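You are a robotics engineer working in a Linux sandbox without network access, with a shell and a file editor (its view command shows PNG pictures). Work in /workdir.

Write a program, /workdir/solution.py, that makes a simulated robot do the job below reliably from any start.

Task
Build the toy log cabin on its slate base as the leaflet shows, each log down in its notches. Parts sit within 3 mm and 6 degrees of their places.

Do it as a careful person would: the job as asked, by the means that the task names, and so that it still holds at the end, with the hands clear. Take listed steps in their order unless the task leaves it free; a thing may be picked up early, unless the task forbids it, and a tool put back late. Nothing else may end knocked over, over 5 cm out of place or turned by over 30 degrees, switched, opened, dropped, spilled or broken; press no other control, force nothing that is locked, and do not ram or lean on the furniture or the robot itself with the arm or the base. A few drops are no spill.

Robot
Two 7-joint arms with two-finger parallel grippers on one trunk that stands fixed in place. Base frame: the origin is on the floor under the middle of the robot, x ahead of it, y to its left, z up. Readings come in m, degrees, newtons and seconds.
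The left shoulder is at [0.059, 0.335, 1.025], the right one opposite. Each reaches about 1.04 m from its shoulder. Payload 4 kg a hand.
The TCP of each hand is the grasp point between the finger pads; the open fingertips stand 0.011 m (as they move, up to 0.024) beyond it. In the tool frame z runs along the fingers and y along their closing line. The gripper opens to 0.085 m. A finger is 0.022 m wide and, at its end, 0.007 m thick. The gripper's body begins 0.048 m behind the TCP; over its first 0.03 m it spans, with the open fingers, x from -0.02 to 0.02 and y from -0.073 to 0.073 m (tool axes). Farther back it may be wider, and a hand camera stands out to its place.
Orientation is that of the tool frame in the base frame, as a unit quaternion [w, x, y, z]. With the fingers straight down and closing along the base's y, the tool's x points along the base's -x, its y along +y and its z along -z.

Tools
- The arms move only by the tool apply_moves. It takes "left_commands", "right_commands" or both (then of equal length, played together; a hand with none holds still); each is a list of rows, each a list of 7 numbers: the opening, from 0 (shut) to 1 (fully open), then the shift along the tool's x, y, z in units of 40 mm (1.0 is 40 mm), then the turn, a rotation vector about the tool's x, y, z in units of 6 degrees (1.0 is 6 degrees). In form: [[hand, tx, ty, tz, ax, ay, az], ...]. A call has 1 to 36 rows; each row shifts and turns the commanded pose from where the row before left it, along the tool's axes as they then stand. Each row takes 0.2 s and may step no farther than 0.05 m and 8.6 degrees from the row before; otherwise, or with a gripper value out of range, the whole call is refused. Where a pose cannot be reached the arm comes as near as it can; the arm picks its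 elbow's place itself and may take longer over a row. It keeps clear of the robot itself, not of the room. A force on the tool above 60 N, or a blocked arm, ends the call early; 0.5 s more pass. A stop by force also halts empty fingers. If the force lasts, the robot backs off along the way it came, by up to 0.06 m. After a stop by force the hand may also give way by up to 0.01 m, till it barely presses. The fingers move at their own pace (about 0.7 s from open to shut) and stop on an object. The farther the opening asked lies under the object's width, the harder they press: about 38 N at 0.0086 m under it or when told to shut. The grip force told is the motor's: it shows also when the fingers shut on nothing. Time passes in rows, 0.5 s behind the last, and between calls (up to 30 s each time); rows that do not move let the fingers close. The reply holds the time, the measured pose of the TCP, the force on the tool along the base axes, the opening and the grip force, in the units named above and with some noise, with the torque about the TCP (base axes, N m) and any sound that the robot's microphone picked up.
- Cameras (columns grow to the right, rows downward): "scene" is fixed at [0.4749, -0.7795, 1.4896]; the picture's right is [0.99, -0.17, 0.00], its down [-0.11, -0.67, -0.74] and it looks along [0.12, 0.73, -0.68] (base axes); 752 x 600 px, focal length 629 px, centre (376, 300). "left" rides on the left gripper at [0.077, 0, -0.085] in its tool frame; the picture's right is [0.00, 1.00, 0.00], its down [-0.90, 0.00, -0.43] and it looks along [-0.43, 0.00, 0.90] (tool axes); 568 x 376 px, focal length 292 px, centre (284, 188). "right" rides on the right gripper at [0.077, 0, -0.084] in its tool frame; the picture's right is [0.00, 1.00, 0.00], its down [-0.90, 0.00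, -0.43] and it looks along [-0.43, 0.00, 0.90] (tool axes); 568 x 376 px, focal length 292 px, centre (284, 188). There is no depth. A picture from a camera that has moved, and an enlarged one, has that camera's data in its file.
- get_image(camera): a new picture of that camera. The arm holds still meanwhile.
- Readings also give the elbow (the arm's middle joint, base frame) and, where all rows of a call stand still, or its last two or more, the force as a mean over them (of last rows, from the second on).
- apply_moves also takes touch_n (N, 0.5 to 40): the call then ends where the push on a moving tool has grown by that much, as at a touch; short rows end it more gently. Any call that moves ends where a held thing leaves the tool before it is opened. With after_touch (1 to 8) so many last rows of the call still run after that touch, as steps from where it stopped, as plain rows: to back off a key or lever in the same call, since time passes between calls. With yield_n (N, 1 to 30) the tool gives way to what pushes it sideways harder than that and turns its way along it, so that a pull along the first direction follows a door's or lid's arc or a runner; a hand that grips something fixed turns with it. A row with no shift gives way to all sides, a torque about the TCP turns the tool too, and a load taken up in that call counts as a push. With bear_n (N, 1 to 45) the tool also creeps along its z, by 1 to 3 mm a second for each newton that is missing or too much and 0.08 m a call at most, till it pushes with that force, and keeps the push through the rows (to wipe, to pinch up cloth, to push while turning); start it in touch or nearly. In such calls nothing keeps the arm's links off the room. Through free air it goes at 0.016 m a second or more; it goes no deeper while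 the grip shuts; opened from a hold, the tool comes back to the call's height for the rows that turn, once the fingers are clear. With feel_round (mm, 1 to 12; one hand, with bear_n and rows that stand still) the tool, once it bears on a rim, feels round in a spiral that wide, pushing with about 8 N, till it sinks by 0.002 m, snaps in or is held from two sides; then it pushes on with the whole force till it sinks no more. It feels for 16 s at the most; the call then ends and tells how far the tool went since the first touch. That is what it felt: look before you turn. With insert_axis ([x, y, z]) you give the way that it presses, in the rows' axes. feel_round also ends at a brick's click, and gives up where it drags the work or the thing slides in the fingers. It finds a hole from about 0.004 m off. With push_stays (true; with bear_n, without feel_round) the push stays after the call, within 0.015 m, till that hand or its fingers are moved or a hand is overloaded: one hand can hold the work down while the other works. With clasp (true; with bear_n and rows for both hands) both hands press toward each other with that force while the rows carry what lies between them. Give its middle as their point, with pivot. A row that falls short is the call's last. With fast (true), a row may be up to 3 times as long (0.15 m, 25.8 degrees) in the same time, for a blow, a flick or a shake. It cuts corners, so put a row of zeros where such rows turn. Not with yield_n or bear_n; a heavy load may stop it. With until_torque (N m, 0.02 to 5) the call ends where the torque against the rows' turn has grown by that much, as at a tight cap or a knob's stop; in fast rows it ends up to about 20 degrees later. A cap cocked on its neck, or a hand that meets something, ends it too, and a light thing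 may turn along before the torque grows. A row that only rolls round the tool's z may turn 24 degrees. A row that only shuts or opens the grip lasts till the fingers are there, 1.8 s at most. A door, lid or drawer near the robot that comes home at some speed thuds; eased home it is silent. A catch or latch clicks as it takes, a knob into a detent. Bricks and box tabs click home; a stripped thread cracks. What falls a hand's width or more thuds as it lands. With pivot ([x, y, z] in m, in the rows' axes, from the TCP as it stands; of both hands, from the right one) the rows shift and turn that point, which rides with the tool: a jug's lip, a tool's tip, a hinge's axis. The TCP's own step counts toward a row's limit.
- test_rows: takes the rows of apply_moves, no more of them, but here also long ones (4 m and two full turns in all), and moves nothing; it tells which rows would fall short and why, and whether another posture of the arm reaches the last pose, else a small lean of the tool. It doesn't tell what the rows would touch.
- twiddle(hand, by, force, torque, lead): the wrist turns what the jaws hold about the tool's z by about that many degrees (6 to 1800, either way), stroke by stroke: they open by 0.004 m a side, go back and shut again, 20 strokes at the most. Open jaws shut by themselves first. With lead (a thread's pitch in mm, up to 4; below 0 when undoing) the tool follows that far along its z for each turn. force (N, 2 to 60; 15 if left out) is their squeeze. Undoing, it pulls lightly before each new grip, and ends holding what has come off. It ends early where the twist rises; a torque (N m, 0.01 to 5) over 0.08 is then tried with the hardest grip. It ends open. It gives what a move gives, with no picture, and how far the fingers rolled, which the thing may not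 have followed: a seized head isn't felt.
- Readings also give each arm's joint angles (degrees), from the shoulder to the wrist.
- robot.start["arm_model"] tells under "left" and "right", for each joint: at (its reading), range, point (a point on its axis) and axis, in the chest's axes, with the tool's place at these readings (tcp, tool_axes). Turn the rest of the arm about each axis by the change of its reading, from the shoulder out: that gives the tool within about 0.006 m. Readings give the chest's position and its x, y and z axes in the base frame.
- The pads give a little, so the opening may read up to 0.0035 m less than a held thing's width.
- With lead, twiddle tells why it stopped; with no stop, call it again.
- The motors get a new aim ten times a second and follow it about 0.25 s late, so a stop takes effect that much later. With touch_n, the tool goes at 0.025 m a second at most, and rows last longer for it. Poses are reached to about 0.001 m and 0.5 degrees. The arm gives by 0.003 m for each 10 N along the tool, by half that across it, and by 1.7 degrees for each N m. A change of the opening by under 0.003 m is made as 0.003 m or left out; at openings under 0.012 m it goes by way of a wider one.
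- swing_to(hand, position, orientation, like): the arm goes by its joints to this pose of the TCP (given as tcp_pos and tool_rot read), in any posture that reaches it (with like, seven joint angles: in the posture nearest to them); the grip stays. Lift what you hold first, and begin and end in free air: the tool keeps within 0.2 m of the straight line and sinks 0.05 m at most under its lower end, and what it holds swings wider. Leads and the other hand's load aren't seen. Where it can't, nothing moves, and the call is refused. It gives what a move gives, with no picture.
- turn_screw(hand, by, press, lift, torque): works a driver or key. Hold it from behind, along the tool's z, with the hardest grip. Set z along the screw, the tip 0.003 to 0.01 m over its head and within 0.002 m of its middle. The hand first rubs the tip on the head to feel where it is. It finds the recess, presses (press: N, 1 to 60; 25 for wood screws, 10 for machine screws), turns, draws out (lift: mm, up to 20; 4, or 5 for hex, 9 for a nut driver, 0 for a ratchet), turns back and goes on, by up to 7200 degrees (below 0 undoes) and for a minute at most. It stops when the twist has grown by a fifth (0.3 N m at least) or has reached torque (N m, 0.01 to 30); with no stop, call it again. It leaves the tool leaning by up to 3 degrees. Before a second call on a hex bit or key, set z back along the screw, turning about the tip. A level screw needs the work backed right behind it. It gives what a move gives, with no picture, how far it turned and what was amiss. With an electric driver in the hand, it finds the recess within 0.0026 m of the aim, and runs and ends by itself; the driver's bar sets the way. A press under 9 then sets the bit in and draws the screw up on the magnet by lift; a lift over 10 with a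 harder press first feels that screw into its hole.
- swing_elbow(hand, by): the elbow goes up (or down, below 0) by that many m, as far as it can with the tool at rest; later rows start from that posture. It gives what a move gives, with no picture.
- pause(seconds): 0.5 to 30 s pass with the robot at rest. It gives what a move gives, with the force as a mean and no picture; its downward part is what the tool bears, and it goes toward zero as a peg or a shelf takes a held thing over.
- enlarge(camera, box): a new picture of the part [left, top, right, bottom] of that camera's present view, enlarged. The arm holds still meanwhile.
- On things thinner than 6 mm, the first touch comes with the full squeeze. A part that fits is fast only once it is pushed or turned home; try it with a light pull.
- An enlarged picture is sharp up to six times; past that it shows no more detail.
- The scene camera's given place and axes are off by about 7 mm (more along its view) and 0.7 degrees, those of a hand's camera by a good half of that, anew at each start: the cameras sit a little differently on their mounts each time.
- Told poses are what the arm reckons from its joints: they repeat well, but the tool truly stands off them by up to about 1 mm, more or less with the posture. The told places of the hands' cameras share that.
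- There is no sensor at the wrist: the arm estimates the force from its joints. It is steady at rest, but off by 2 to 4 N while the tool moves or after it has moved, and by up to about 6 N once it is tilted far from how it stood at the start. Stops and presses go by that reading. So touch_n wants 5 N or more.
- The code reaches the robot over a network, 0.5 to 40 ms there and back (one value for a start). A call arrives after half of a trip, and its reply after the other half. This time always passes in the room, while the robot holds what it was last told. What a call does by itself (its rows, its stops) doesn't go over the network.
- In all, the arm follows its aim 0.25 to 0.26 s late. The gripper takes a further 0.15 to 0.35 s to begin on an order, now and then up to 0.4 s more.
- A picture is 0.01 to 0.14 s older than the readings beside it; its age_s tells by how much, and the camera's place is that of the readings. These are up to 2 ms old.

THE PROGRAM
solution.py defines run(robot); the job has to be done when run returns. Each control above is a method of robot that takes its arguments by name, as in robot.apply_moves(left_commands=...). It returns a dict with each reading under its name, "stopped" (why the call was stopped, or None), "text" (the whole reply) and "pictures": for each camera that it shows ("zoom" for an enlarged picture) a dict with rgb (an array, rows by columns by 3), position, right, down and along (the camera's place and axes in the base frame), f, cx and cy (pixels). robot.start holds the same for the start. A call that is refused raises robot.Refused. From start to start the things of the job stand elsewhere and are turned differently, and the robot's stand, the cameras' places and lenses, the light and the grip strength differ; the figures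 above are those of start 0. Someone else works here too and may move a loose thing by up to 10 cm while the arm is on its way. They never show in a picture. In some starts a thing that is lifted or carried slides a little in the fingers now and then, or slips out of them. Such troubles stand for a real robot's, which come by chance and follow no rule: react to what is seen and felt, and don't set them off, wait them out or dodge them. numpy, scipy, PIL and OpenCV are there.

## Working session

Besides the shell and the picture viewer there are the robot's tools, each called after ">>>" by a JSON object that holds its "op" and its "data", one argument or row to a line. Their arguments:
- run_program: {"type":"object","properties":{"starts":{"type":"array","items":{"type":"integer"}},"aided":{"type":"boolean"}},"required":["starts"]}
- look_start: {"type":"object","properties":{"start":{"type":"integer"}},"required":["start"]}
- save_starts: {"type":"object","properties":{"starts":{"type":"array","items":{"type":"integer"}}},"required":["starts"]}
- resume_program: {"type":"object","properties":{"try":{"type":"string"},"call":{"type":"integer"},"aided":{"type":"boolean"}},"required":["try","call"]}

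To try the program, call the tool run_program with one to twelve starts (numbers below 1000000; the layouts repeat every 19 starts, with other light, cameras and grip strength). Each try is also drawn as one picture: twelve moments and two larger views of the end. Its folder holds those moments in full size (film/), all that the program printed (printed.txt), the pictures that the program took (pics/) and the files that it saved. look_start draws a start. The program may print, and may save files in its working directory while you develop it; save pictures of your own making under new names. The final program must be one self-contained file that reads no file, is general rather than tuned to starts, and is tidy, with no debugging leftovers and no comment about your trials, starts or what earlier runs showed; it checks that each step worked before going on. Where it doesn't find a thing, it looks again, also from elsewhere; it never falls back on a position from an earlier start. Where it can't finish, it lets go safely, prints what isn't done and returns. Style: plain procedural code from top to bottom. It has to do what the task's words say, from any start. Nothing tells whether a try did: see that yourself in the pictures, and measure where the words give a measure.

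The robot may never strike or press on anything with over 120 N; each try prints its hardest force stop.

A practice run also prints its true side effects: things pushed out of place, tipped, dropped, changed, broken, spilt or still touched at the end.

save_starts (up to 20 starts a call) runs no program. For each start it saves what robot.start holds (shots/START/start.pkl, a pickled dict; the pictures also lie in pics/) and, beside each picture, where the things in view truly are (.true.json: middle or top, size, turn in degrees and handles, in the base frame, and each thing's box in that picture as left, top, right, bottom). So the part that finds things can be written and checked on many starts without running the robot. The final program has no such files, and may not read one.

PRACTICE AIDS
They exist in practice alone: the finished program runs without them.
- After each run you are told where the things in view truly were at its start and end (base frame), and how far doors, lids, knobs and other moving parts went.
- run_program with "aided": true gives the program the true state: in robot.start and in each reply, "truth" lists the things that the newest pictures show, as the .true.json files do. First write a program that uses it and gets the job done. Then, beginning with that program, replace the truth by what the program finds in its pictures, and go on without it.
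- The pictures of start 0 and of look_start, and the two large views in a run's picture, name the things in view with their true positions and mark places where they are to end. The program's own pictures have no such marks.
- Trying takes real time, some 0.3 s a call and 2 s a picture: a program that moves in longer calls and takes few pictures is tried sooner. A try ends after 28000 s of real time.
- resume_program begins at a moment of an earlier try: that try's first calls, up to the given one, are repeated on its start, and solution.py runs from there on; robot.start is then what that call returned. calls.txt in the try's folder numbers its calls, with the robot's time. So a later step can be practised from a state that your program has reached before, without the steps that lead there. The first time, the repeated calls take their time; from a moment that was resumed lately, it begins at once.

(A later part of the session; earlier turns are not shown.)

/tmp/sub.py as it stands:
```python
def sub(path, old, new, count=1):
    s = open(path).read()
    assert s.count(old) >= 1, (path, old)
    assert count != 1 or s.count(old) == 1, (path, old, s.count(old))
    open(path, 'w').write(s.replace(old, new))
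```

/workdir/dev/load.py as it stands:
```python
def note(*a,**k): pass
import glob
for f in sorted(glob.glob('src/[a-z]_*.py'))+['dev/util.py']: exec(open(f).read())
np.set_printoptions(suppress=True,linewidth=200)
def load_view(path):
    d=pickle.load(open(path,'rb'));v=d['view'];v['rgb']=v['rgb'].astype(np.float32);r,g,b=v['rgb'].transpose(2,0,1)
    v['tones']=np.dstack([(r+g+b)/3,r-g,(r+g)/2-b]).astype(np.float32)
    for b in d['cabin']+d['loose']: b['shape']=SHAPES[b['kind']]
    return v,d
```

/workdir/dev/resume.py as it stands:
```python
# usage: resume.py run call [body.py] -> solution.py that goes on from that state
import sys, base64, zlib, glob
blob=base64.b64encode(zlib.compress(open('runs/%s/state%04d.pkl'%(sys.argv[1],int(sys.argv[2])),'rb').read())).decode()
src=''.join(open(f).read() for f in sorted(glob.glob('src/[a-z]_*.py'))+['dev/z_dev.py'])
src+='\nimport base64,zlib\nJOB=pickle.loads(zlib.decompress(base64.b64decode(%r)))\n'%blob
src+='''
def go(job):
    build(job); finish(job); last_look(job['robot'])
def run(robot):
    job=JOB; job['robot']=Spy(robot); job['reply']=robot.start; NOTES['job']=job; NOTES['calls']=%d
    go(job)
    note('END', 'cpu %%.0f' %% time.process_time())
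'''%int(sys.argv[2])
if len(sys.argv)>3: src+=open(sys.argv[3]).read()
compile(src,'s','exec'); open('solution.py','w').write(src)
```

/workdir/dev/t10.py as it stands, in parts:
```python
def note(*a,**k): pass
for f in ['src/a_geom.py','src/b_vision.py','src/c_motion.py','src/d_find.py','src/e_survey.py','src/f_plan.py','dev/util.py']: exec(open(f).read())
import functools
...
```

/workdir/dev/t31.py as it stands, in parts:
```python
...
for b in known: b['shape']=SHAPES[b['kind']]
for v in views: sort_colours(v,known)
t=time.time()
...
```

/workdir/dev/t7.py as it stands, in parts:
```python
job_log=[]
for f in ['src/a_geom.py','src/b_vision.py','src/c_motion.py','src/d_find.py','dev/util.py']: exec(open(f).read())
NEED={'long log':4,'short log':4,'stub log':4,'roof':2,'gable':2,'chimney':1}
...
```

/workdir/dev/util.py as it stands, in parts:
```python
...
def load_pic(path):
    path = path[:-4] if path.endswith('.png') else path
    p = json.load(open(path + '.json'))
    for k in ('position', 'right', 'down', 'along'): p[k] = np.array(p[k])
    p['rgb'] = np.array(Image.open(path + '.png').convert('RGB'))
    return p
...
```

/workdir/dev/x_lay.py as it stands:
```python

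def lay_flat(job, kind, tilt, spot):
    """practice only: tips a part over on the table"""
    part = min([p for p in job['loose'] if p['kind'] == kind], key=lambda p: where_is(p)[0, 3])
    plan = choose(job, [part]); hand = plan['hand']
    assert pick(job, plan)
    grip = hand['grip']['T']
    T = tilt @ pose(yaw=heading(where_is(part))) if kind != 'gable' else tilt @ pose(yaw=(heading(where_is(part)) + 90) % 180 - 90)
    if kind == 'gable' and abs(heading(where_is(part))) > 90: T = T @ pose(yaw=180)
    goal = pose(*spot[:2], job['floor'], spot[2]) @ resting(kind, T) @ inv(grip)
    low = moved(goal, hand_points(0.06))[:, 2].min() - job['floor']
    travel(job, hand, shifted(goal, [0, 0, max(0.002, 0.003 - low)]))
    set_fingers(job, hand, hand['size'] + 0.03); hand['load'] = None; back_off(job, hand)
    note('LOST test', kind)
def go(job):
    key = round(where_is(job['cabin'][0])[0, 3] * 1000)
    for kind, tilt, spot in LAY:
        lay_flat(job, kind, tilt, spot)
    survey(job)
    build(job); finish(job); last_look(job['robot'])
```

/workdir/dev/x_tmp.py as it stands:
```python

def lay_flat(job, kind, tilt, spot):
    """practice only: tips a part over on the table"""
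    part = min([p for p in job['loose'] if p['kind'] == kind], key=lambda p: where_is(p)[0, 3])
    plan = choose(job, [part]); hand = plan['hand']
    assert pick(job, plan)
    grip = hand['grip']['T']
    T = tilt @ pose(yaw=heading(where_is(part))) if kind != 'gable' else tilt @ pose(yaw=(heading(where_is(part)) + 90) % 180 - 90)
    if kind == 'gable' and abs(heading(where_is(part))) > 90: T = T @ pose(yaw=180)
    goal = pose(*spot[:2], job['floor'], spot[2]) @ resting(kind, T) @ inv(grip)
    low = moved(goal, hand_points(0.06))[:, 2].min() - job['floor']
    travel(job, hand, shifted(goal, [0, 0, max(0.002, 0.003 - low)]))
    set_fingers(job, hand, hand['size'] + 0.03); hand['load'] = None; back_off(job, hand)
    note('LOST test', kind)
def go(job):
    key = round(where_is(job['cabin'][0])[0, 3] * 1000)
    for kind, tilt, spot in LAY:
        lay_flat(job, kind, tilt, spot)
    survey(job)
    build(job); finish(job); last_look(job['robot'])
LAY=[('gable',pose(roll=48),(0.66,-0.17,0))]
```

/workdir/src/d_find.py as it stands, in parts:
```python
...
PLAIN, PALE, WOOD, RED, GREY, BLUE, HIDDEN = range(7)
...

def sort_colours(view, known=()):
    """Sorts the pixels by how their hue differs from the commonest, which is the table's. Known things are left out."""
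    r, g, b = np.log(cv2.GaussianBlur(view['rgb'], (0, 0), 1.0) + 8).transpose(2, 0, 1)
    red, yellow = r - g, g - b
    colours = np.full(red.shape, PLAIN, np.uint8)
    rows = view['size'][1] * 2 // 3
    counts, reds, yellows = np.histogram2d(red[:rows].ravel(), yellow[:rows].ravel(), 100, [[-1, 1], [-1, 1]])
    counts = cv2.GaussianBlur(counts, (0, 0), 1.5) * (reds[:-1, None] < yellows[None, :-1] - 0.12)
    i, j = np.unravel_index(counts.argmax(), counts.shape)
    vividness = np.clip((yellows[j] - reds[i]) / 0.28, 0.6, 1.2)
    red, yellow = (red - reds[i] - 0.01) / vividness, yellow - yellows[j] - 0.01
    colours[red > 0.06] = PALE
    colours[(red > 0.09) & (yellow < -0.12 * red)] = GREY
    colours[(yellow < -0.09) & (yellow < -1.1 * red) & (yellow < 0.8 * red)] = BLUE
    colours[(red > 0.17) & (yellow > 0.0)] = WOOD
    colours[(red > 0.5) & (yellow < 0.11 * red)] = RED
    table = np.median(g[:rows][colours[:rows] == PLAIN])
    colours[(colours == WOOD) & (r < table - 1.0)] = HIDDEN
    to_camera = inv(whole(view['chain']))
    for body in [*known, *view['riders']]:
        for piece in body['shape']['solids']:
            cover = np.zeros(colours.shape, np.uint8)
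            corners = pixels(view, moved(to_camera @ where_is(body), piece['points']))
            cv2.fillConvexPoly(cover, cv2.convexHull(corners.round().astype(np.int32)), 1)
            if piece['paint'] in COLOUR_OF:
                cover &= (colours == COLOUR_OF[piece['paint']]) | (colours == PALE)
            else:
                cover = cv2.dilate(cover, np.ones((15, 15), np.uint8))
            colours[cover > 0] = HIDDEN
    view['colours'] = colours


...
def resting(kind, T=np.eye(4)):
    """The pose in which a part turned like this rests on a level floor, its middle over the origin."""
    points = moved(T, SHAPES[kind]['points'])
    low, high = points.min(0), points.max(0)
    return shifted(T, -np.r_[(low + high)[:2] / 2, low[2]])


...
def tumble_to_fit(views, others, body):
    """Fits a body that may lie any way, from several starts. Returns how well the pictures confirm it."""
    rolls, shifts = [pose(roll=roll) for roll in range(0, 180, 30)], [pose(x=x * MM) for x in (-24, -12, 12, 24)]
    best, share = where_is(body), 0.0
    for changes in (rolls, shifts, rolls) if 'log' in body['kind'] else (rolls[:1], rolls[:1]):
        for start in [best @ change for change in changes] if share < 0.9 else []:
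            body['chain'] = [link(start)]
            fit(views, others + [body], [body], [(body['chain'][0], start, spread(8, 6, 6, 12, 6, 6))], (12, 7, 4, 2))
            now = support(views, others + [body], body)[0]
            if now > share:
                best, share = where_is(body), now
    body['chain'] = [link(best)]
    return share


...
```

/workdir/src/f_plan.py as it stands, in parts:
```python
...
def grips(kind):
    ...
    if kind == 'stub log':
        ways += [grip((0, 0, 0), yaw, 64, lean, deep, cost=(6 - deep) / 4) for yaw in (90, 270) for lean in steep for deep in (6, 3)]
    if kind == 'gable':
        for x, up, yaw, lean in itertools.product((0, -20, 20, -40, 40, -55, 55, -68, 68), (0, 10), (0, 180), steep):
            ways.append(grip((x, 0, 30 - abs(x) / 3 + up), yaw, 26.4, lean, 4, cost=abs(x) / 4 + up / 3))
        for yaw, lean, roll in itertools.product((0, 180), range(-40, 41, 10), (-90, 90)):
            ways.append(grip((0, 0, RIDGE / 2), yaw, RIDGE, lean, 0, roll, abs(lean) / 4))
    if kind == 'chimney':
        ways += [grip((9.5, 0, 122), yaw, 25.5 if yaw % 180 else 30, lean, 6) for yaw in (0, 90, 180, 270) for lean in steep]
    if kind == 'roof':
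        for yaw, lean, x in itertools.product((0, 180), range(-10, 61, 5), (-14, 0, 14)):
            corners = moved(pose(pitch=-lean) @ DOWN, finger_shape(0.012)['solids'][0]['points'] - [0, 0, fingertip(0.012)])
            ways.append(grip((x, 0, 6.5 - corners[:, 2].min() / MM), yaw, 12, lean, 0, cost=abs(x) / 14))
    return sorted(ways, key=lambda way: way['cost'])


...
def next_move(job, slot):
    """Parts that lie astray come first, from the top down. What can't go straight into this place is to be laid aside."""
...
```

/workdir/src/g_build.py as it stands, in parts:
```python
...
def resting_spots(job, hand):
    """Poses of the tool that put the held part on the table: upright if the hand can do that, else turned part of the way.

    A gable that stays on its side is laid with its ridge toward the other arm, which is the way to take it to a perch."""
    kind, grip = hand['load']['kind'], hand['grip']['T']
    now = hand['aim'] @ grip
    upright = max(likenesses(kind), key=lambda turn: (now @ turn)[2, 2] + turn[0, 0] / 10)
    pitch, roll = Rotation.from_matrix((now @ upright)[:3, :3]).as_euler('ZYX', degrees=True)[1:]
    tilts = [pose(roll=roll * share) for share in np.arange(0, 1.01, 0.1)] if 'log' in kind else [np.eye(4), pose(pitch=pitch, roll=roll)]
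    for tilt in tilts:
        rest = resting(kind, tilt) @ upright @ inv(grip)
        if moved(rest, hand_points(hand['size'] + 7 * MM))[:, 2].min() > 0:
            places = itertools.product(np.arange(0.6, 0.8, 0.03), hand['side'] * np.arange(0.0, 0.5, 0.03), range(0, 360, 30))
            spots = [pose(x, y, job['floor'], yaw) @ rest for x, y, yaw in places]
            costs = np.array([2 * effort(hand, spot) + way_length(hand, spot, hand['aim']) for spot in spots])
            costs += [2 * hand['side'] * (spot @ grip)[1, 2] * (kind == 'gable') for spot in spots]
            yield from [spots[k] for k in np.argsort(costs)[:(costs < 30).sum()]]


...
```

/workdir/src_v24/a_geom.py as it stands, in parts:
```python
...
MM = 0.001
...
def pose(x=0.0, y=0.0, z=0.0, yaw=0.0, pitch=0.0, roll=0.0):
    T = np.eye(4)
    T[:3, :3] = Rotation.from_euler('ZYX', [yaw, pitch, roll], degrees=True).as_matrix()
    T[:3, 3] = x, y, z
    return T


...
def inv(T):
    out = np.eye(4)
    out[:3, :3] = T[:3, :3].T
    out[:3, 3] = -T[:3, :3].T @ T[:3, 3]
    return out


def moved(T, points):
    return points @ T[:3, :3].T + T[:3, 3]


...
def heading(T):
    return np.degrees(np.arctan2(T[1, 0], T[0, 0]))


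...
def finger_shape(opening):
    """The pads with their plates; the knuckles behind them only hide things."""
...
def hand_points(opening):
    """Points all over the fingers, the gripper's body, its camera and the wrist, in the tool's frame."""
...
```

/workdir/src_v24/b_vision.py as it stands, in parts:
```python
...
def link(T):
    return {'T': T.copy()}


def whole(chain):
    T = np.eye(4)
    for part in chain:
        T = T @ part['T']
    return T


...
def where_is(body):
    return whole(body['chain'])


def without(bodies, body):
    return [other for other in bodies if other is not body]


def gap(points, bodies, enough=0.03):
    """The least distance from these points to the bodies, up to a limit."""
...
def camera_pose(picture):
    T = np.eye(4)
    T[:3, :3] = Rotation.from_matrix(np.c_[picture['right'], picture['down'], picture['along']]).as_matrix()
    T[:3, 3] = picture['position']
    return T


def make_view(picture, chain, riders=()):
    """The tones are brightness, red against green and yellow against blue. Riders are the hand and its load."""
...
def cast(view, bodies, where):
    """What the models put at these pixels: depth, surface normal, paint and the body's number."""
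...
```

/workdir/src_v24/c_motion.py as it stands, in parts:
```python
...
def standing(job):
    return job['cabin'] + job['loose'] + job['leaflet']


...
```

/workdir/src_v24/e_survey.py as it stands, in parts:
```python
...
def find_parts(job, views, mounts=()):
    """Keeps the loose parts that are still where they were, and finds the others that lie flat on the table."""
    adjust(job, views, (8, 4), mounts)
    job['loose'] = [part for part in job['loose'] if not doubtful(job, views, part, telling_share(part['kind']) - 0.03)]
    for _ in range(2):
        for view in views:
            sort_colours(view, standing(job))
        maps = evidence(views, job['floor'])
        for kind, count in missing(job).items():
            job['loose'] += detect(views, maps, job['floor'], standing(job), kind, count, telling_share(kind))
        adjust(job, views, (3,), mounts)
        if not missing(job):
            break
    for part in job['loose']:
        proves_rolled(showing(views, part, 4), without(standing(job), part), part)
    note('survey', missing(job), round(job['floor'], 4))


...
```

```bash
cd /workdir && grep -v '~check\|~detect\|~final\|~short' runs/029_start59/notes.txt | cut -c1-190 | head -70
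```

```text
 433 pre 0.95 tool [-0.6 0.1 -0.1 -0.1 0.0 -0.0] part [0.0 0.0 0.1 -0.0 0.0 -0.0] #1
 438 grip 0.0259 [-1.3, 2.4, 0.8] [0.2 -0.4 -0.8 -0.1 0.2 -0.0] 
 446 LOST test gable 
 496 survey {'gable': 1} 0.7404 
 517 ~wrist right [-32.8, 43.2, -46.9, 118.5, 139.6, 10.0, -133.2] 
 521 ~wrist right [67.3, 71.3, 85.3, 77.3, 128.8, -66.5, -175.1] 
 525 UNTWIST [67.3, 71.3, 85.3, 77.3, 128.8, -66.5, -175.1] [  0.64  -0.13   0.88  20.   -22.    -0.  ] 
 525 ~wrist right [68.1, 61.8, 96.7, 68.1, 134.2, -83.1, -173.4] 
 549 STRAY gable [ 0.95  0.95  0.95  0.44  0.95  0.44 -0.59] 0.95 [660.0 -162.0 753.9 -0.3 127.1 -127.0] #2
 549 ~STATE right gable call 275
 549 PLAN right gable right 25.6 [6. 6. 6.] [ 0.66 -0.19  0.77  0.05  0.06  0.36] [ 0.66 -0.19  0.77  0.05  0.06  0.36] ASIDE 
 553 pre 0.94 tool [-0.6 0.3 0.1 -0.1 -0.0 -0.0] part [0.0 0.0 0.1 0.5 -0.0 -0.2] #3
 559 grip 0.0567 [-0.8, 2.0, 1.2] [-0.6 0.4 0.3 -0.2 0.2 -0.4] 
 566 ~stopped stopped in row 7 (right hand): the force on the tool changed by as much as was asked; the commanded pose now lies on the row's line, as far along as the tool got 
 567 ASIDE gable [635.2 -193.8 755.2 -80.9 46.4 -46.9] 
 571 aside 0.0696 
 623 survey {} 0.7403 
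 623 ~STATE right gable call 311
 623 PLAN right gable right 26.8 [6. 6. 6.] [  0.66  -0.18   0.77   0.14  -0.06 -59.85] [ 0.71  0.03  0.86  6.39 59.66 -6.12]  
 637 pre 0.90 tool [-0.5 0.6 0.1 0.0 -0.0 -0.0] part [0.0 -0.1 0.1 0.3 0.0 0.0] #4
 642 grip 0.0567 [-0.1, 1.1, 1.9] [0.2 0.3 0.1 -0.1 0.1 -0.3] 
 649 ~stopped stopped in row 7 (right hand): the force on the tool changed by as much as was asked; the commanded pose now lies on the row's line, as far along as the tool got 
 650 ASIDE gable [707.0 34.7 829.6 -30.3 1.4 -5.5] 
 654 aside 0.0696 
 694 short [-2.2 1.7 -1.2 -0.0 -0.3 -0.6] [-73.9, 22.6, -79.0, 103.0, 26.4, 59.3, -12.9] 
 705 survey {'gable': 1} 0.7404 
 736 STRAY gable [-0.78 -0.75 -0.8  -0.74  0.31  0.2  -0.67] 0.34 [700.8 34.9 858.7 -174.2 7.7 -16.5] #5
 752 STRAY gable [ 0.28 -0.72  0.37 -0.66 -0.66 -0.82 -0.6 ] 0.37 [703.1 33.6 851.3 -171.1 8.6 -3.6] #6
 802 survey {'gable': 1} 0.7406 
 831 STRAY gable [-0.68  0.29  0.36 -0.7  -0.83 -0.7  -0.71] 0.29 [702.6 12.4 843.0 -129.1 9.2 2.2] #7
 848 STRAY gable [ 0.33  0.41 -0.8  -0.65 -0.83 -0.64 -0.69] 0.33 [705.5 34.0 865.4 179.7 -9.2 0.4] #8
 858 short [-3.0 -0.1 -0.2 0.0 -0.3 -0.6] [-31.2, 42.0, -55.5, 79.1, 47.0, 54.8, -31.0] 
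 900 survey {'gable': 1} 0.7403 
 926 STRAY gable [-0.76 -0.72 -0.6  -0.7  -0.74 -0.72 -0.64] 0.32 [682.4 28.7 799.9 66.9 20.6 152.4] #9
 942 STRAY gable [-0.7  -0.63  0.19  0.31 -0.75 -0.59 -0.7 ] 0.33 [703.1 33.4 851.0 -170.8 8.7 -3.4] #10
 942 ~STATE right gable call 438
 942 PLAN right gable 
 993 survey {'gable': 1} 0.7404 
1018 STRAY gable [-0.77 -0.74 -0.79  0.31  0.2   0.32 -0.68] 0.32 [700.2 34.8 860.4 178.0 -9.1 19.4] #11
1033 STRAY gable [-0.73  0.36 -0.65 -0.68 -0.7   0.41 -0.65] 0.43 [705.2 34.1 864.6 178.5 -9.2 0.3] #12
1083 survey {'gable': 1} 0.7406 
1108 STRAY gable [ 0.29  0.37 -0.69 -0.73  0.2  -0.79 -0.7 ] 0.32 [703.4 12.9 852.1 -123.0 12.6 7.1] #13
1124 STRAY gable [ 0.33  0.24 -0.75  0.41 -0.79  0.82 -0.73] 0.75 [705.2 34.3 822.5 0.2 0.1 -5.9] #14
1124 ~STATE right gable call 514
1124 PLAN right gable left 0.2 [6. 6. 6.] [ 0.7   0.03  0.87 19.85 -1.87 -5.89] [ 0.7  -0.    0.87 19.89 -2.13 -6.1 ]  
1130 pre 0.95 tool [0.1 -0.1 -0.4 0.1 -0.0 -0.0] part [0.0 -0.1 0.1 -0.2 -0.2 -0.0] #15
1136 grip 0.0259 [-0.9, 1.2, -2.2] [-0.9 -0.2 -0.2 0.3 -0.5 -0.4] 
1138 load 1 0.97 0.91 tool [-0.0 -0.3 -0.3 0.0 -0.1 -0.0] grip [0.1 -0.2 0.1 -0.1 0.0 0.3] #16
1142 ready [-0.7 -0.2  9.3] [15.2, 59.2, -42.6, 57.7, 53.2, 62.8, -52.4] 
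1144 touch [ 0.1 -0.2 -0.1] [-1.3, 2.8, 2.5] 
1144 held [0.2 -0.3 0.4 0.0 0.3 1.0] [-0.5, 2.4, -1.3] 
1144 seated 0.97 [0.4 -0.2 0.2 0.1 0.3 1.1] [-0.5, 2.4, -1.3] #17
1149 seat right gable [0.7 -0.3 0.0 -0.0 -0.0 0.9] worst 1.02 
1149 confirm 0.94 #18
1149 ~STATE stone chimney call 530
1149 PLAN stone chimney right 2.2 [6. 6. 6.] [ 0.57 -0.45  0.88 -1.59  9.87 99.16] [ 0.7  -0.05  0.9   9.94 -1.06 -6.1 ]  
1154 short [-2.6 1.9 -2.4 0.1 -0.2 -0.8] [-72.8, 19.8, -75.0, 103.1, 22.4, 58.0, -9.3] 
1161 pre 0.97 tool [0.1 -0.1 -0.2 -0.0 0.0 0.0] part [-0.1 -0.2 -0.3 -0.0 0.0 -0.0] #19
1166 grip 0.0259 [-0.1, 1.6, 1.7] [0.5 -0.5 -0.3 0.2 0.1 0.0] 
1172 load 1 0.89 0.86 tool [-0.2 0.1 0.1 0.0 -0.0 -0.1] grip [0.6 -0.3 -1.1 -0.0 -0.1 -0.2] #20
1174 ready [-1.5  1.9 14.3] [6.2, 54.6, -48.0, 63.0, 50.6, 65.4, -59.6] 
1175 touch [-1.8  2.5  7. ] [-0.3, 1.8, 1.8] 
1176 touch [-1.  -0.9  7. ] [2.4, 0.6, 0.5] 
1177 touch [-0.7 -2.7  2.7] [0.7, 1.1, -0.7] 
1178 touch [-0.6 -2.7 -0.7] [0.5, 0.5, 3.0] 
1179 held [-0.7 -2.5 -0.6 -0.4 0.1 -0.3] [1.2, 1.2, 1.0] 
1179 seated 0.86 [-1.6 -0.9 -0.1 0.1 0.5 -0.3] [1.2, 1.2, 1.0] #21
1180 centre 0.85 [-0.6 -0.4 -0.1 0.1 0.6 -0.3] [1.5, 2.3, 0.1] #22
1185 seat stone chimney [-0.5 -0.1 -0.0 -0.2 -0.0 -0.3] worst 0.58 
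1185 confirm 0.95 #23
```

```bash
cd /workdir && cat > dev/t44.py <<'E'
exec(open('dev/load.py').read())
import os
data={}
for run in sys.argv[1:]:
    try: st=pickle.load(open(sorted(glob.glob(run+'/state*.pkl'))[0],'rb'))
    except IndexError: continue
    if '48' in run[-2:]: continue
    hands={h['name']:h for h in st['hands']}
    bodies=st['cabin']+st['loose']
    files=sorted(f for f in glob.glob(run+'/pics/*.png') if not os.path.basename(f).startswith('000'))[:12]
    acc={'log':[],'gable':[]}
    for f in files:
        pic=load_pic(f); hand=hands['left' if 'left' in f else 'right']
        tool=link(camera_pose(pic)@inv(hand['told']))
        view=make_view(pic,[tool,hand['mount']],[{'shape':finger_shape(0.085),'chain':[tool]}])
        r, g, b = np.log(cv2.GaussianBlur(view['rgb'], (0, 0), 1.0) + 8).transpose(2, 0, 1)
        red, yellow = r - g, g - b; rows=250
        counts, reds, yellows = np.histogram2d(red[:rows].ravel(), yellow[:rows].ravel(), 100, [[-1, 1], [-1, 1]])
        counts = cv2.GaussianBlur(counts, (0, 0), 1.5) * (reds[:-1, None] < yellows[None, :-1] - 0.12)
        i, j = np.unravel_index(counts.argmax(), counts.shape)
        viv = np.clip((yellows[j] - reds[i]) / 0.28, 0.6, 1.2)
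        red, yellow = (red - reds[i] - 0.01) / viv, yellow - yellows[j] - 0.01
        table=np.median(g[:rows][(abs(red)+abs(yellow))[:rows]<0.08])
        u,v=np.meshgrid(np.arange(0,568,2),np.arange(0,376,2))
        d,nm,paint,own=cast(view,bodies+st['leaflet']+view['riders'],np.c_[u.ravel(),v.ravel()].astype(float)); paint=paint.reshape(u.shape)
        for p in acc:
            m=cv2.erode((paint==p).astype(np.uint8),np.ones((3,3)))>0
            acc[p].append(np.dstack([red,yellow,(g-table)/viv])[::2,::2][m])
    data[run]={p:np.vstack(a) for p,a in acc.items()}
pickle.dump(data,open('dev/wood.pkl','wb'))
E
python3 dev/t44.py runs/024_* runs/028_*; cat > dev/t45.py <<'E'
import pickle,numpy as np
np.set_printoptions(suppress=True,linewidth=200)
data=pickle.load(open('dev/wood.pkl','rb')); rng=np.random.default_rng(0)
X=np.vstack([d[p][rng.integers(len(d[p]),size=3000)] for d in data.values() for p in('log','gable')]); y=np.tile(np.repeat([0,1],3000),len(data))
A=np.c_[X,np.ones(len(X))]; w=np.zeros(4)
for _ in range(20):
    p=1/(1+np.exp(-A@w)); w+=np.linalg.solve((A.T*(p*(1-p)))@A+1e-3*np.eye(4),A.T@(y-p))
print(w, w/abs(w[0]))
print([ '%.2f/%.2f'%(((np.c_[d['log'],np.ones(len(d['log']))]@w)<0).mean(),((np.c_[d['gable'],np.ones(len(d['gable']))]@w)>0).mean()) for d in data.values()])
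E
python3 dev/t45.py
```

```text
[-45.45322135   8.67145651  -1.70412261  20.53966972] [-1.          0.1907776  -0.03749179  0.4518859 ]
['0.95/1.00', '0.97/0.84', '0.97/0.82', '0.89/1.00', '0.91/1.00', '0.95/0.95', '0.97/0.88', '0.97/0.92', '0.96/1.00', '0.85/0.98', '0.97/1.00', '0.98/0.97', '0.87/1.00', '0.97/0.91', '0.97/1.00', '0.97/0.82', '0.97/1.00', '0.96/0.98', '0.87/1.00', '0.94/1.00', '0.92/0.96', '0.88/1.00', '0.97/0.81']
```

```bash
cd /workdir && cat dev/t31.py; python3 - <<'E'
exec(open('dev/sub.py').read())
p='src/d_find.py'
sub(p,'''def sort_colours(view, known=()):
    """Sorts the pixels by how their hue differs from the commonest, which is the table's. Known things are left out."""
''','''def sort_colours(view, known=(), sought=None):
    """Sorts the pixels by how their hue differs from the commonest, which is the table's.

    Known things are left out. A gable that is sought shows in front of logs by its paler wood."""
''')
sub(p,'''    to_camera = inv(whole(view['chain']))
    for body in [*known''','''    gable = (colours == WOOD) & (red < 0.46 + 0.19 * yellow) & (sought == 'gable')
    to_camera = inv(whole(view['chain']))
    for body in [*known''')
sub(p,'''            colours[cover > 0] = HIDDEN
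''','''            colours[(cover > 0) & ~(gable & (piece['paint'] == 'log'))] = HIDDEN
''')
p='src/e_survey.py'
sub(p,'''            sort_colours(view, standing(job))
        best =''','''            sort_colours(view, standing(job), kind)
        best =''')
E
sed -i 's/sort_colours(v,known)/sort_colours(v,known,sys.argv[2])/' dev/t31.py
```

```text
# t31.py pkl kind [nviews]: stray search on recorded views
exec(open('dev/load.py').read())
import sys,time
d=pickle.load(open(sys.argv[1],'rb')); kind=sys.argv[2]
views=d['views'][:int(sys.argv[3])] if len(sys.argv)>3 else d['views']
for v in views:
    v['rgb']=v['rgb'].astype(np.float32);r,g,b=v['rgb'].transpose(2,0,1); v['tones']=np.dstack([(r+g+b)/3,r-g,(r+g)/2-b]).astype(np.float32)
known=d['cabin']+d['loose']+d.get('leaflet',[])
for b in known: b['shape']=SHAPES[b['kind']]
for v in views: sort_colours(v,known)
t=time.time()
for T in stray_poses(views,d['floor'],known,kind,6):
    body=make_body(kind,T); sh=tumble_to_fit(showing(views[::-1],body,4),known,body)
    print(fmt(offset(np.eye(4),T)),'%.2f'%sh,fmt(offset(np.eye(4),where_is(body))))
print(time.time()-t, [(t['centre'],t['yaw'],t['tilt']) for t in d['truth'] or [] if t['name'].startswith(kind)])
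```

```bash
cd /workdir && for k in 05 07 09; do python3 dev/t31.py runs/029_start59/v0$k.pkl gable 12; done
```

```text
[706.43 34.05 827.02 0.79 6.22 172.47] 0.89 [705.12 34.35 822.32 -0.00 -0.51 174.13]
[706.09 40.33 825.04 0.10 -19.34 173.49] 0.89 [705.12 34.36 822.31 -0.00 -0.51 174.13]
[704.21 29.93 825.76 8.23 28.36 168.47] 0.37 [702.80 21.23 832.89 0.38 40.65 165.06]
[706.31 44.23 826.51 2.35 -50.23 166.18] 0.30 [704.98 42.62 824.69 0.35 -61.13 160.90]
[704.12 24.66 828.26 -34.52 0.64 -8.22] 0.36 [702.79 21.20 832.94 -27.61 0.29 -10.09]
[702.87 33.37 863.95 -174.66 10.39 1.38] 0.40 [700.35 34.69 863.52 177.78 -9.28 10.23]
6.44660210609436 []
[706.58 33.64 827.20 4.50 3.98 172.40] 0.78 [705.19 34.59 822.43 -0.11 -1.05 174.12]
[706.67 42.16 825.44 5.30 -32.29 169.52] 0.78 [705.19 34.60 822.43 -0.11 -1.07 174.12]
[707.45 29.98 828.22 6.31 27.98 169.10] 0.78 [705.19 34.59 822.43 -0.10 -1.04 174.12]
[707.06 44.52 829.36 1.30 -55.70 164.54] 0.31 [703.50 42.23 828.11 2.72 -56.59 161.02]
[704.17 23.55 829.74 2.39 53.05 164.78] 0.33 [704.14 25.53 826.41 2.64 42.35 169.00]
[706.65 19.26 829.04 4.18 75.20 156.88] 0.32 [703.50 19.35 829.49 2.73 63.63 161.13]
6.610631942749023 []
[704.69 33.39 826.48 -3.15 -0.26 -6.27] 0.86 [705.12 34.37 822.21 0.35 -0.02 -5.90]
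[706.81 39.21 824.68 1.36 -20.85 171.91] 0.86 [705.12 34.37 822.21 -0.02 -0.54 174.10]
[703.01 31.45 862.05 -173.63 11.49 2.78] 0.34 [701.65 34.45 862.02 178.98 -9.22 0.19]
[704.03 39.97 862.30 165.59 -7.92 -8.60] 0.34 [702.73 34.43 863.50 178.49 -9.12 6.94]
[702.22 27.05 823.89 -0.96 28.26 170.92] 0.86 [705.12 34.37 822.20 -0.02 -0.53 174.10]
[707.33 44.18 826.33 4.06 -44.02 166.74] 0.86 [705.12 34.38 822.20 -0.01 -0.57 174.10]
6.55746603012085 []
```

```bash
cd /workdir && (cat dev/x_lay.py; echo "LAY=[('chimney',pose(pitch=-40),(0.68,-0.2,0))]") > dev/x_tmp.py; python3 dev/resume.py 028_start59 246 dev/x_tmp.py
```

```text
(no output)
```

>>> {"op": "resume_program", "data": {
  "try": "028_start59",
  "call": 246
}}

```text
start 59: the program ran to its end; ended at 685 s after 105 calls; force stops 0; side effects: none; picture: runs/030_start59/film.png
truly, at the start (base frame, m): slate base middle [0.709, 0.046, 0.754], turned -96.0 degrees; long log middle [0.812, 0.434, 0.752], turned 0.0 degrees; stub log middle [0.539, 0.178, 0.752], turned -83.0 degrees; stub log middle [0.533, 0.081, 0.752], turned -94.0 degrees; short log middle [0.557, 0.318, 0.752], turned -88.0 degrees; short log middle [0.61, 0.308, 0.752], turned -93.0 degrees; long log middle [0.79, 0.353, 0.752], turned 12.0 degrees; stub log middle [0.552, -0.001, 0.752], turned -81.0 degrees; stub log middle [0.545, -0.093, 0.752], turned -82.0 degrees; short log middle [0.529, -0.254, 0.752], turned -86.0 degrees; short log middle [0.614, -0.253, 0.752], turned -96.0 degrees; long log middle [0.756, 0.276, 0.752], turned 4.0 degrees; long log middle [0.759, 0.22, 0.752], turned -1.0 degrees; gable middle [0.791, -0.13, 0.768], turned -6.0 degrees; gable middle [0.769, -0.227, 0.768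], turned 3.0 degrees; chimney middle [0.564, -0.446, 0.811], turned 9.0 degrees
truly, at the end (base frame, m): slate base middle [0.709, 0.046, 0.754], turned -96.0 degrees; long log middle [0.666, 0.065, 0.816], turned -96.0 degrees; short log middle [0.718, 0.125, 0.804], turned -6.0 degrees; short log middle [0.718, 0.125, 0.78], turned -6.0 degrees; long log middle [0.755, 0.056, 0.816], turned -96.0 degrees; stub log middle [0.66, 0.001, 0.792], turned -96.0 degrees; stub log middle [0.659, 0.001, 0.768], turned -96.0 degrees; short log middle [0.705, -0.004, 0.804], turned -6.0 degrees; short log middle [0.704, -0.004, 0.78], turned 174.0 degrees; long log middle [0.756, 0.056, 0.792], turned -96.0 degrees; long log middle [0.756, 0.056, 0.768], turned -96.0 degrees; gable middle [0.718, 0.125, 0.844], turned -6.0 degrees; gable middle [0.704, -0.004, 0.844], turned -6.0 degrees; chimney middle [0.699, -0.041, 0.827], turned -97.0 degrees; roof panel middle [0.671, 0.064, 0.86], turned -96.0 degrees; roof panel middle [0.75, 0.055, 0.861], turned -96.0 degrees
```

```bash
cd /workdir && grep -v '~check\|~detect\|~final\|~short' $(ls -d runs/* | tail -1)/notes.txt | cut -c1-190 | head -40
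```

```text
 456 pre 0.84 tool [-0.2 -0.1 -0.7 0.0 -0.1 -0.0] part [-0.0 0.1 -0.1 -0.0 -0.0 -0.3] #1
 461 grip 0.0301 [0.0, 1.6, 2.5] [0.1 0.2 -0.2 -0.2 0.0 0.2] 
 469 LOST test chimney 
 519 survey {'chimney': 1} 0.7404 
 550 STRAY chimney [ 0.55  0.55  0.47  0.45  0.56  0.48 -0.82] 0.57 [663.5 -202.3 768.7 -130.4 2.8 123.5] #2
 564 STRAY chimney [ 0.61  0.4   0.61  0.34  0.61  0.96 -0.81] 0.97 [665.6 -202.6 771.2 -2.2 -101.1 -1.0] #3
 564 ~STATE stone chimney call 292
 564 PLAN stone chimney right 22.7 [6. 6. 6.] [ 0.53 -0.2   0.77 41.08 -1.95 -1.81] [  0.7   -0.07   0.89   6.36  59.66 -96.08]  
 568 pre 0.99 tool [-0.3 0.2 -0.3 0.1 0.0 0.0] part [1.5 0.4 -0.3 0.1 -0.7 -0.7] #4
 574 grip 0.0301 [0.2, 2.8, 2.5] [-0.2 -0.2 0.1 0.2 0.3 0.1] 
 580 load 1 0.92 0.89 tool [-0.8 0.5 -0.3 -0.0 0.1 -0.0] grip [-0.9 0.3 0.3 0.2 -0.0 0.1] #5
 585 ready [-1.   2.3 14. ] [-23.3, 66.4, -46.1, 76.2, -32.5, 42.1, -65.6] 
 586 touch [-1.1  2.7  7.3] [-1.4, 2.9, 0.7] 
 587 touch [ 0.3 -0.3  7.4] [2.3, 1.5, -0.1] 
 588 touch [-0.1 -1.   3.2] [1.7, 0.3, 1.4] 
 589 touch [-1.1 -0.8  1. ] [1.4, 1.2, 5.9] 
 590 held [-1.0 -0.6 1.0 0.2 0.3 -0.0] [1.1, 1.7, 1.6] 
 590 seated 0.92 [-0.3 -0.6 0.7 0.3 0.1 -0.3] [1.1, 1.7, 1.6] #6
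 594 seat stone chimney [-0.5 -0.3 0.2 0.0 -0.2 -0.5] worst 0.50 
 594 confirm 0.93 #7
 594 ~STATE back roof call 311
 594 PLAN back roof right 8.7 [6. 6. 6.] [ 0.79 -0.36  0.77 54.94  2.62  2.73] [ 0.74  0.06  0.89 26.85 -2.86 -6.08]  
 603 pre 0.95 tool [0.2 0.3 -0.7 -0.0 0.1 0.0] part [0.1 0.0 -0.1 -0.0 0.0 0.0] #8
 608 grip 0.0119 [2.3, 2.9, 2.5] [0.4 0.6 0.8 -0.0 0.1 0.2] 
 613 load 1 0.86 0.90 tool [0.1 -0.2 -0.3 -0.0 0.1 -0.0] grip [-0.1 0.1 0.1 -0.1 -0.4 -0.1] #9
 616 load 1 0.87 0.98 tool [-0.3 -0.0 -0.4 -0.0 0.0 -0.1] grip [0.0 -0.0 0.0 -0.0 -0.0 -0.1] #10
 621 ready [-1.6 -0.4  8.1] [47.7, 63.8, 40.6, 40.1, -21.4, 61.1, -33.8] 
 622 touch [-1.7 -0.4  0.5] [0.1, 1.0, 0.8] 
 622 held [-1.8 -0.3 0.4 -0.1 -0.1 -0.1] [0.1, 1.0, 0.8] 
 626 seat back roof [0.2 -1.1 0.4 -0.2 -0.2 -0.0] worst 0.63 
 626 confirm 0.93 #11
 626 ~STATE front roof call 327
 626 PLAN front roof right 1.9 [6. 6. 6.] [ 0.69 -0.39  0.77 14.97  0.99  3.79] [ 0.65  0.07  0.88 42.76 -4.56 -6.08]  
 631 pre 0.94 tool [-0.3 0.4 -0.2 0.0 -0.0 0.0] part [0.0 0.0 -0.0 -0.0 -0.0 0.0] #12
 637 grip 0.0119 [1.0, 1.4, 1.0] [-0.4 0.5 0.5 0.0 0.2 0.1] 
 642 load 1 0.83 0.85 tool [-0.2 -0.3 -0.9 -0.0 0.0 -0.0] grip [0.0 0.2 -0.5 -0.0 -0.1 -0.1] #13
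 645 load 1 0.86 0.85 tool [-0.2 -0.2 -0.6 -0.0 0.0 -0.0] grip [-0.4 -0.0 0.1 -0.0 -0.0 -0.1] #14
 647 ready [-1.9  0.1  8.9] [75.6, 59.6, 57.6, 79.8, -25.4, 29.5, -37.1] 
 648 touch [-2.3  0.1  0.8] [0.7, 4.0, 1.1] 
 648 held [2.0 -0.1 0.9 -0.2 -0.0 -0.3] [0.7, 4.0, 1.1] 
```

```bash
cd /workdir && cat > dev/t46.py <<'E'
exec(open('dev/load.py').read())
# t46.py state kind n : can the planner bring a fallen part home? (no physics)
import copy
raw=open(sys.argv[1],'rb').read(); mode=sys.argv[2]; rng=np.random.default_rng(int(sys.argv[4]) if len(sys.argv)>4 else 0)
kind=mode.split('-')[0]
def fallen():
    if mode=='chimney': return [pose(pitch=-101),pose(pitch=90),pose(roll=90),pose(roll=-90)][rng.integers(4)]
    if mode=='gable': return pose(roll=90)
    return np.eye(4)
wins=0; N=int(sys.argv[3])
for _ in range(N):
    job=pickle.loads(raw); slot=next(s for s in job['slots'] if not s['part'])
    part=next(p for p in job['loose'] if p['kind']==kind)
    job['loose']=[p for p in job['loose'] if p is part or p['kind']!=kind]
    while True:
        T=pose(rng.uniform(0.56,0.8),rng.uniform(-0.42,-0.08),job['floor'],rng.uniform(0,360))@resting(kind,fallen())
        P=moved(T,part['shape']['edges'][:,:3])
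        if gap(P,without(standing(job),part))>2*MM and P[:,0].min()>0.5: break
    part['chain']=[link(T)]; log=[]
    for step in range(4):
        T=where_is(part); log.append('(%.2f %.2f z>%d)'%(*moved(T,part['shape']['points']).mean(0)[:2],np.degrees(np.arctan2(T[1,2],T[0,2])) if T[2,2]<0.9 else 1000+heading(T)))
        plan=next_move(job,slot)
        if not plan: log.append('NONE'); break
        if plan['slot']: log.append('%s %s %.0f'%(plan['slot']['kind'],plan['hand']['name'],plan['cost'])); wins+=1; break
        hand=plan['hand']; hand.update(load=part,size=plan['width'],grip=link(inv(plan['grip'])),aim=T@plan['flip']@plan['grip']); job['loose']=without(job['loose'],part)
        grip=hand['grip']['T']
        cloud = np.vstack([moved(grip, part['shape']['edges'][::3, :3]), hand_points(hand['size'] + 20 * MM)])
        spot=next((spot for spot in resting_spots(job, hand) if gap(moved(spot, cloud), standing(job), 20 * MM) >= 20 * MM),None)
        job['loose'].append(part); hand['load']=None
        if spot is None: log.append('NOSPOT'); break
        part['chain']=[link(spot@grip)]
    print(*log,flush=True)
print(mode,wins,N)
E
(timeout 550 python3 dev/t46.py runs/028_start59/state0246.pkl chimney 30 > dev/a.txt & timeout 550 python3 dev/t46.py runs/028_start59/state0232.pkl gable 30 > dev/b.txt; wait); cat dev/a.txt dev/b.txt
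```

```text
(0.56 -0.11 z>102) chimney right 3
(0.58 -0.21 z>-127) (0.60 -0.25 z>910) chimney right 1
(0.71 -0.20 z>157) (0.62 -0.15 z>850) chimney right 1
(0.58 -0.18 z>-170) chimney left 12
(0.63 -0.23 z>-154) (0.59 -0.27 z>1180) chimney right 1
(0.61 -0.19 z>120) chimney right 3
(0.74 -0.14 z>176) (0.61 0.24 z>1030) chimney left 3
(0.56 -0.29 z>144) chimney right 6
(0.65 -0.14 z>173) (0.59 0.24 z>1150) chimney left 2
(0.70 -0.24 z>12) (0.71 -0.22 z>0) (0.71 -0.22 z>0) (0.71 -0.22 z>0)
(0.67 -0.18 z>-13) (0.68 -0.19 z>0) (0.68 -0.19 z>0) (0.68 -0.19 z>0)
(0.60 -0.16 z>63) (0.61 -0.20 z>59) (0.61 -0.20 z>59) (0.61 -0.20 z>59)
(0.76 -0.14 z>172) chimney left 11
(0.72 -0.21 z>-169) chimney right 12
(0.56 -0.32 z>-115) chimney right 4
(0.71 -0.21 z>35) (0.68 -0.21 z>30) (0.68 -0.21 z>30) (0.68 -0.21 z>30)
(0.64 -0.17 z>69) (0.64 -0.20 z>59) (0.64 -0.20 z>59) (0.64 -0.20 z>59)
(0.76 -0.21 z>-104) (0.64 -0.24 z>1000) chimney right 1
(0.72 -0.12 z>178) (0.61 0.24 z>1030) chimney left 3
(0.61 -0.20 z>-12) (0.61 -0.19 z>-30) (0.61 -0.19 z>-30) (0.61 -0.19 z>-30)
(0.57 -0.07 z>115) (0.59 -0.15 z>850) chimney right 1
(0.57 -0.17 z>-97) (0.61 -0.24 z>1000) chimney right 1
(0.61 -0.24 z>-53) chimney right 5
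(0.59 -0.26 z>-2) (0.61 -0.22 z>-30) (0.61 -0.22 z>-30) (0.61 -0.22 z>-30)
(0.61 -0.30 z>-67) (0.61 -0.36 z>1030) chimney right 2
(0.57 -0.30 z>-135) (0.61 -0.48 z>970) chimney right 2
(0.69 -0.11 z>5) (0.68 -0.16 z>0) (0.68 -0.16 z>0) (0.68 -0.16 z>0)
(0.59 -0.38 z>115) chimney right 4
(0.79 -0.20 z>-1) NONE
(0.72 -0.19 z>58) (0.70 -0.17 z>59) (0.70 -0.17 z>59) (0.70 -0.17 z>59)
chimney 20 30
(0.71 -0.19 z>105) perch right 27
(0.78 -0.13 z>-89) (0.68 -0.19 z>29) perch right 27
(0.61 -0.14 z>104) perch right 26
(0.63 -0.26 z>-79) (0.59 -0.28 z>29) perch right 27
(0.60 -0.20 z>142) perch right 27
(0.81 -0.20 z>144) perch right 32
(0.59 -0.13 z>-166) perch right 27
(0.59 -0.19 z>-116) perch right 29
(0.66 -0.19 z>-91) (0.65 -0.19 z>29) perch right 27
(0.67 -0.17 z>166) perch right 27
(0.58 -0.18 z>131) perch right 27
(0.65 -0.26 z>-102) (0.59 -0.28 z>29) perch right 27
(0.63 -0.23 z>109) perch right 27
(0.74 -0.23 z>13) perch right 28
(0.67 -0.15 z>135) perch right 27
(0.78 -0.15 z>150) perch right 29
(0.71 -0.17 z>-29) perch right 28
(0.59 -0.19 z>-19) perch right 28
(0.70 -0.20 z>-103) (0.68 -0.19 z>29) perch right 27
(0.59 -0.25 z>177) perch right 27
(0.60 -0.27 z>-67) (0.59 -0.28 z>29) perch right 27
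(0.57 -0.22 z>-18) perch right 28
(0.75 -0.24 z>-94) (0.71 -0.19 z>29) perch right 27
(0.68 -0.15 z>127) perch right 27
(0.80 -0.17 z>84) perch right 30
(0.59 -0.27 z>-89) (0.59 -0.28 z>29) perch right 27
(0.73 -0.13 z>-96) (0.71 -0.19 z>29) perch right 27
(0.65 -0.21 z>-45) (0.65 -0.19 z>29) perch right 27
(0.80 -0.18 z>-153) (0.67 -0.18 z>180) perch right 27
(0.77 -0.21 z>-75) (0.68 -0.19 z>29) perch right 27
gable 30 30/workdir/dev/t46.py:28: UserWarning: Gimbal lock detected. Setting third angle to zero since it is not possible to uniquely determine all angles.
  spot=next((spot for spot in resting_spots(job, hand) if gap(moved(spot, cloud), standing(job), 20 * MM) >= 20 * MM),None)
```

```bash
cd /workdir && python3 - <<'E'
exec(open('dev/sub.py').read())
p='src/f_plan.py'
sub(p,"""        ways += [grip((9.5, 0, 122), yaw, 25.5 if yaw % 180 else 30, lean, 6) for yaw in (0, 90, 180, 270) for lean in steep]
""","""        for z, yaw, lean in itertools.product((122, 75), (0, 90, 180, 270), steep):
            ways.append(grip((9.5, 0, z), yaw, 25.5 if yaw % 180 else 30, lean, 6, cost=(122 - z) / 8))
""")
p='src/g_build.py'
sub(p,"""    A gable that stays on its side is laid with its ridge toward the other arm, which is the way to take it to a perch.\"\"\"
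""","""    A gable or chimney that has to stay on its side is turned so that the next grip can set it up.\"\"\"
""")
sub(p,"""    pitch, roll = Rotation.from_matrix((now @ upright)[:3, :3]).as_euler('ZYX', degrees=True)[1:]
    tilts = [pose(roll=roll * share) for share in np.arange(0, 1.01, 0.1)] if 'log' in kind else [np.eye(4), pose(pitch=pitch, roll=roll)]
""","""    roll = np.degrees(np.arctan2(*(now @ upright)[2, 1:3]))
    tilts = [pose(roll=roll * share) for share in np.arange(0, 1.01, 0.1)] if 'log' in kind else [np.eye(4), now @ upright]
    top_toward = {'gable': (0, -hand['side']), 'chimney': (-1, 0)}.get(kind, (0, 0))
""")
sub(p,"""            costs += [2 * hand['side'] * (spot @ grip)[1, 2] * (kind == 'gable') for spot in spots]
""","""            costs -= [2 * (spot @ grip)[:2, 2] @ top_toward for spot in spots]
""")
p='src/d_find.py'
sub(p,"""    best, share = where_is(body), 0.0
    for changes in (rolls, shifts, rolls) if 'log' in body['kind'] else (rolls[:1], rolls[:1]):
""","""    spins = [pose(x=5 * MM, yaw=yaw) @ pose(x=-5 * MM) for yaw in range(0, 360, 45)] if body['kind'] == 'chimney' else [pose()]
    best, share = where_is(body), 0.0
    for changes in (rolls, shifts, rolls) if 'log' in body['kind'] else (spins, [pose()]):
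""")
E
(timeout 550 python3 dev/t46.py runs/028_start59/state0246.pkl chimney 30 > dev/a.txt & (python3 dev/t31.py runs/030_start59/v002.pkl chimney 12;  timeout 400 python3 dev/t46.py runs/028_start59/state0265.pkl roof 20) > dev/b.txt; wait); cat dev/a.txt dev/b.txt
```

```text
(0.56 -0.11 z>102) chimney right 3
(0.58 -0.21 z>-127) (0.60 -0.25 z>910) chimney right 1
(0.71 -0.20 z>157) (0.62 -0.15 z>850) chimney right 1
(0.58 -0.18 z>-170) chimney left 12
(0.63 -0.23 z>-154) (0.59 -0.27 z>1180) chimney right 1
(0.61 -0.19 z>120) chimney right 3
(0.74 -0.14 z>176) (0.61 0.24 z>1030) chimney left 3
(0.56 -0.29 z>144) chimney right 6
(0.65 -0.14 z>173) (0.59 0.24 z>1150) chimney left 2
(0.70 -0.24 z>12) (0.74 -0.17 z>132) chimney right 10
(0.67 -0.18 z>-13) (0.68 -0.19 z>136) chimney right 3
(0.60 -0.16 z>63) (0.65 -0.16 z>123) chimney right 3
(0.76 -0.14 z>172) chimney left 11
(0.72 -0.21 z>-169) chimney right 12
(0.56 -0.32 z>-115) chimney right 4
(0.71 -0.21 z>35) (0.71 -0.16 z>125) chimney right 11
(0.64 -0.17 z>69) (0.68 -0.16 z>129) chimney right 5
(0.76 -0.21 z>-104) (0.64 -0.24 z>1000) chimney right 1
(0.72 -0.12 z>178) (0.61 0.24 z>1030) chimney left 3
(0.61 -0.20 z>-12) (0.68 -0.19 z>137) chimney right 4
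(0.57 -0.07 z>115) (0.59 -0.15 z>850) chimney right 1
(0.57 -0.17 z>-97) (0.61 -0.24 z>1000) chimney right 1
(0.61 -0.24 z>-53) chimney right 5
(0.59 -0.26 z>-2) (0.63 -0.19 z>117) chimney right 3
(0.61 -0.30 z>-67) (0.61 -0.36 z>1030) chimney right 2
(0.57 -0.30 z>-135) (0.61 -0.48 z>970) chimney right 2
(0.69 -0.11 z>5) (0.71 -0.17 z>125) chimney right 10
(0.59 -0.38 z>115) chimney right 4
(0.79 -0.20 z>-1) NONE
(0.72 -0.19 z>58) (0.68 -0.16 z>118) chimney right 10
chimney 29 30
[666.62 -203.16 763.91 -117.71 -15.26 120.02] 0.97 [665.58 -202.41 772.82 -1.83 -101.52 -1.22]
[665.50 -198.40 768.71 -78.36 -73.09 77.80] 0.97 [665.58 -202.41 772.87 -1.91 -101.55 -1.13]
[666.70 -201.69 762.68 123.21 -9.15 -126.24] 0.97 [665.59 -202.42 772.82 -1.92 -101.52 -1.14]
[666.44 -199.75 768.33 -111.17 -30.70 110.22] 0.97 [665.59 -202.38 772.83 -1.76 -101.54 -1.28]
[664.98 -198.97 769.71 -65.59 -79.27 64.72] 0.97 [665.58 -202.40 772.87 -1.85 -101.55 -1.19]
[666.00 -199.90 767.62 -88.77 -61.50 88.22] 0.97 [665.58 -202.39 772.84 -1.80 -101.54 -1.24]
9.357851505279541 []
(0.71 -0.33 z>1014) roof right 9
(0.77 -0.41 z>902) (0.72 -0.42 z>910) roof right 6
(0.63 -0.28 z>1010) roof right 12
(0.71 -0.29 z>998) roof right 8
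(0.80 -0.19 z>874) roof right 6
(0.73 -0.29 z>1048) roof right 6
(0.73 -0.24 z>1111) roof left 11
(0.65 -0.23 z>1115) roof right 6
(0.70 -0.31 z>1140) roof right 6
(0.77 -0.34 z>864) roof right 6
(0.64 -0.37 z>1162) roof right 10
(0.75 -0.34 z>1018) roof right 9
(0.66 -0.35 z>1032) roof right 9
(0.70 -0.32 z>881) roof right 6
(0.59 -0.21 z>973) roof left 7
(0.66 -0.21 z>998) roof left 7
(0.79 -0.26 z>912) NONE
(0.68 -0.24 z>922) roof right 7
(0.66 -0.17 z>896) roof right 6
(0.78 -0.38 z>902) NONE
roof 18 20
```

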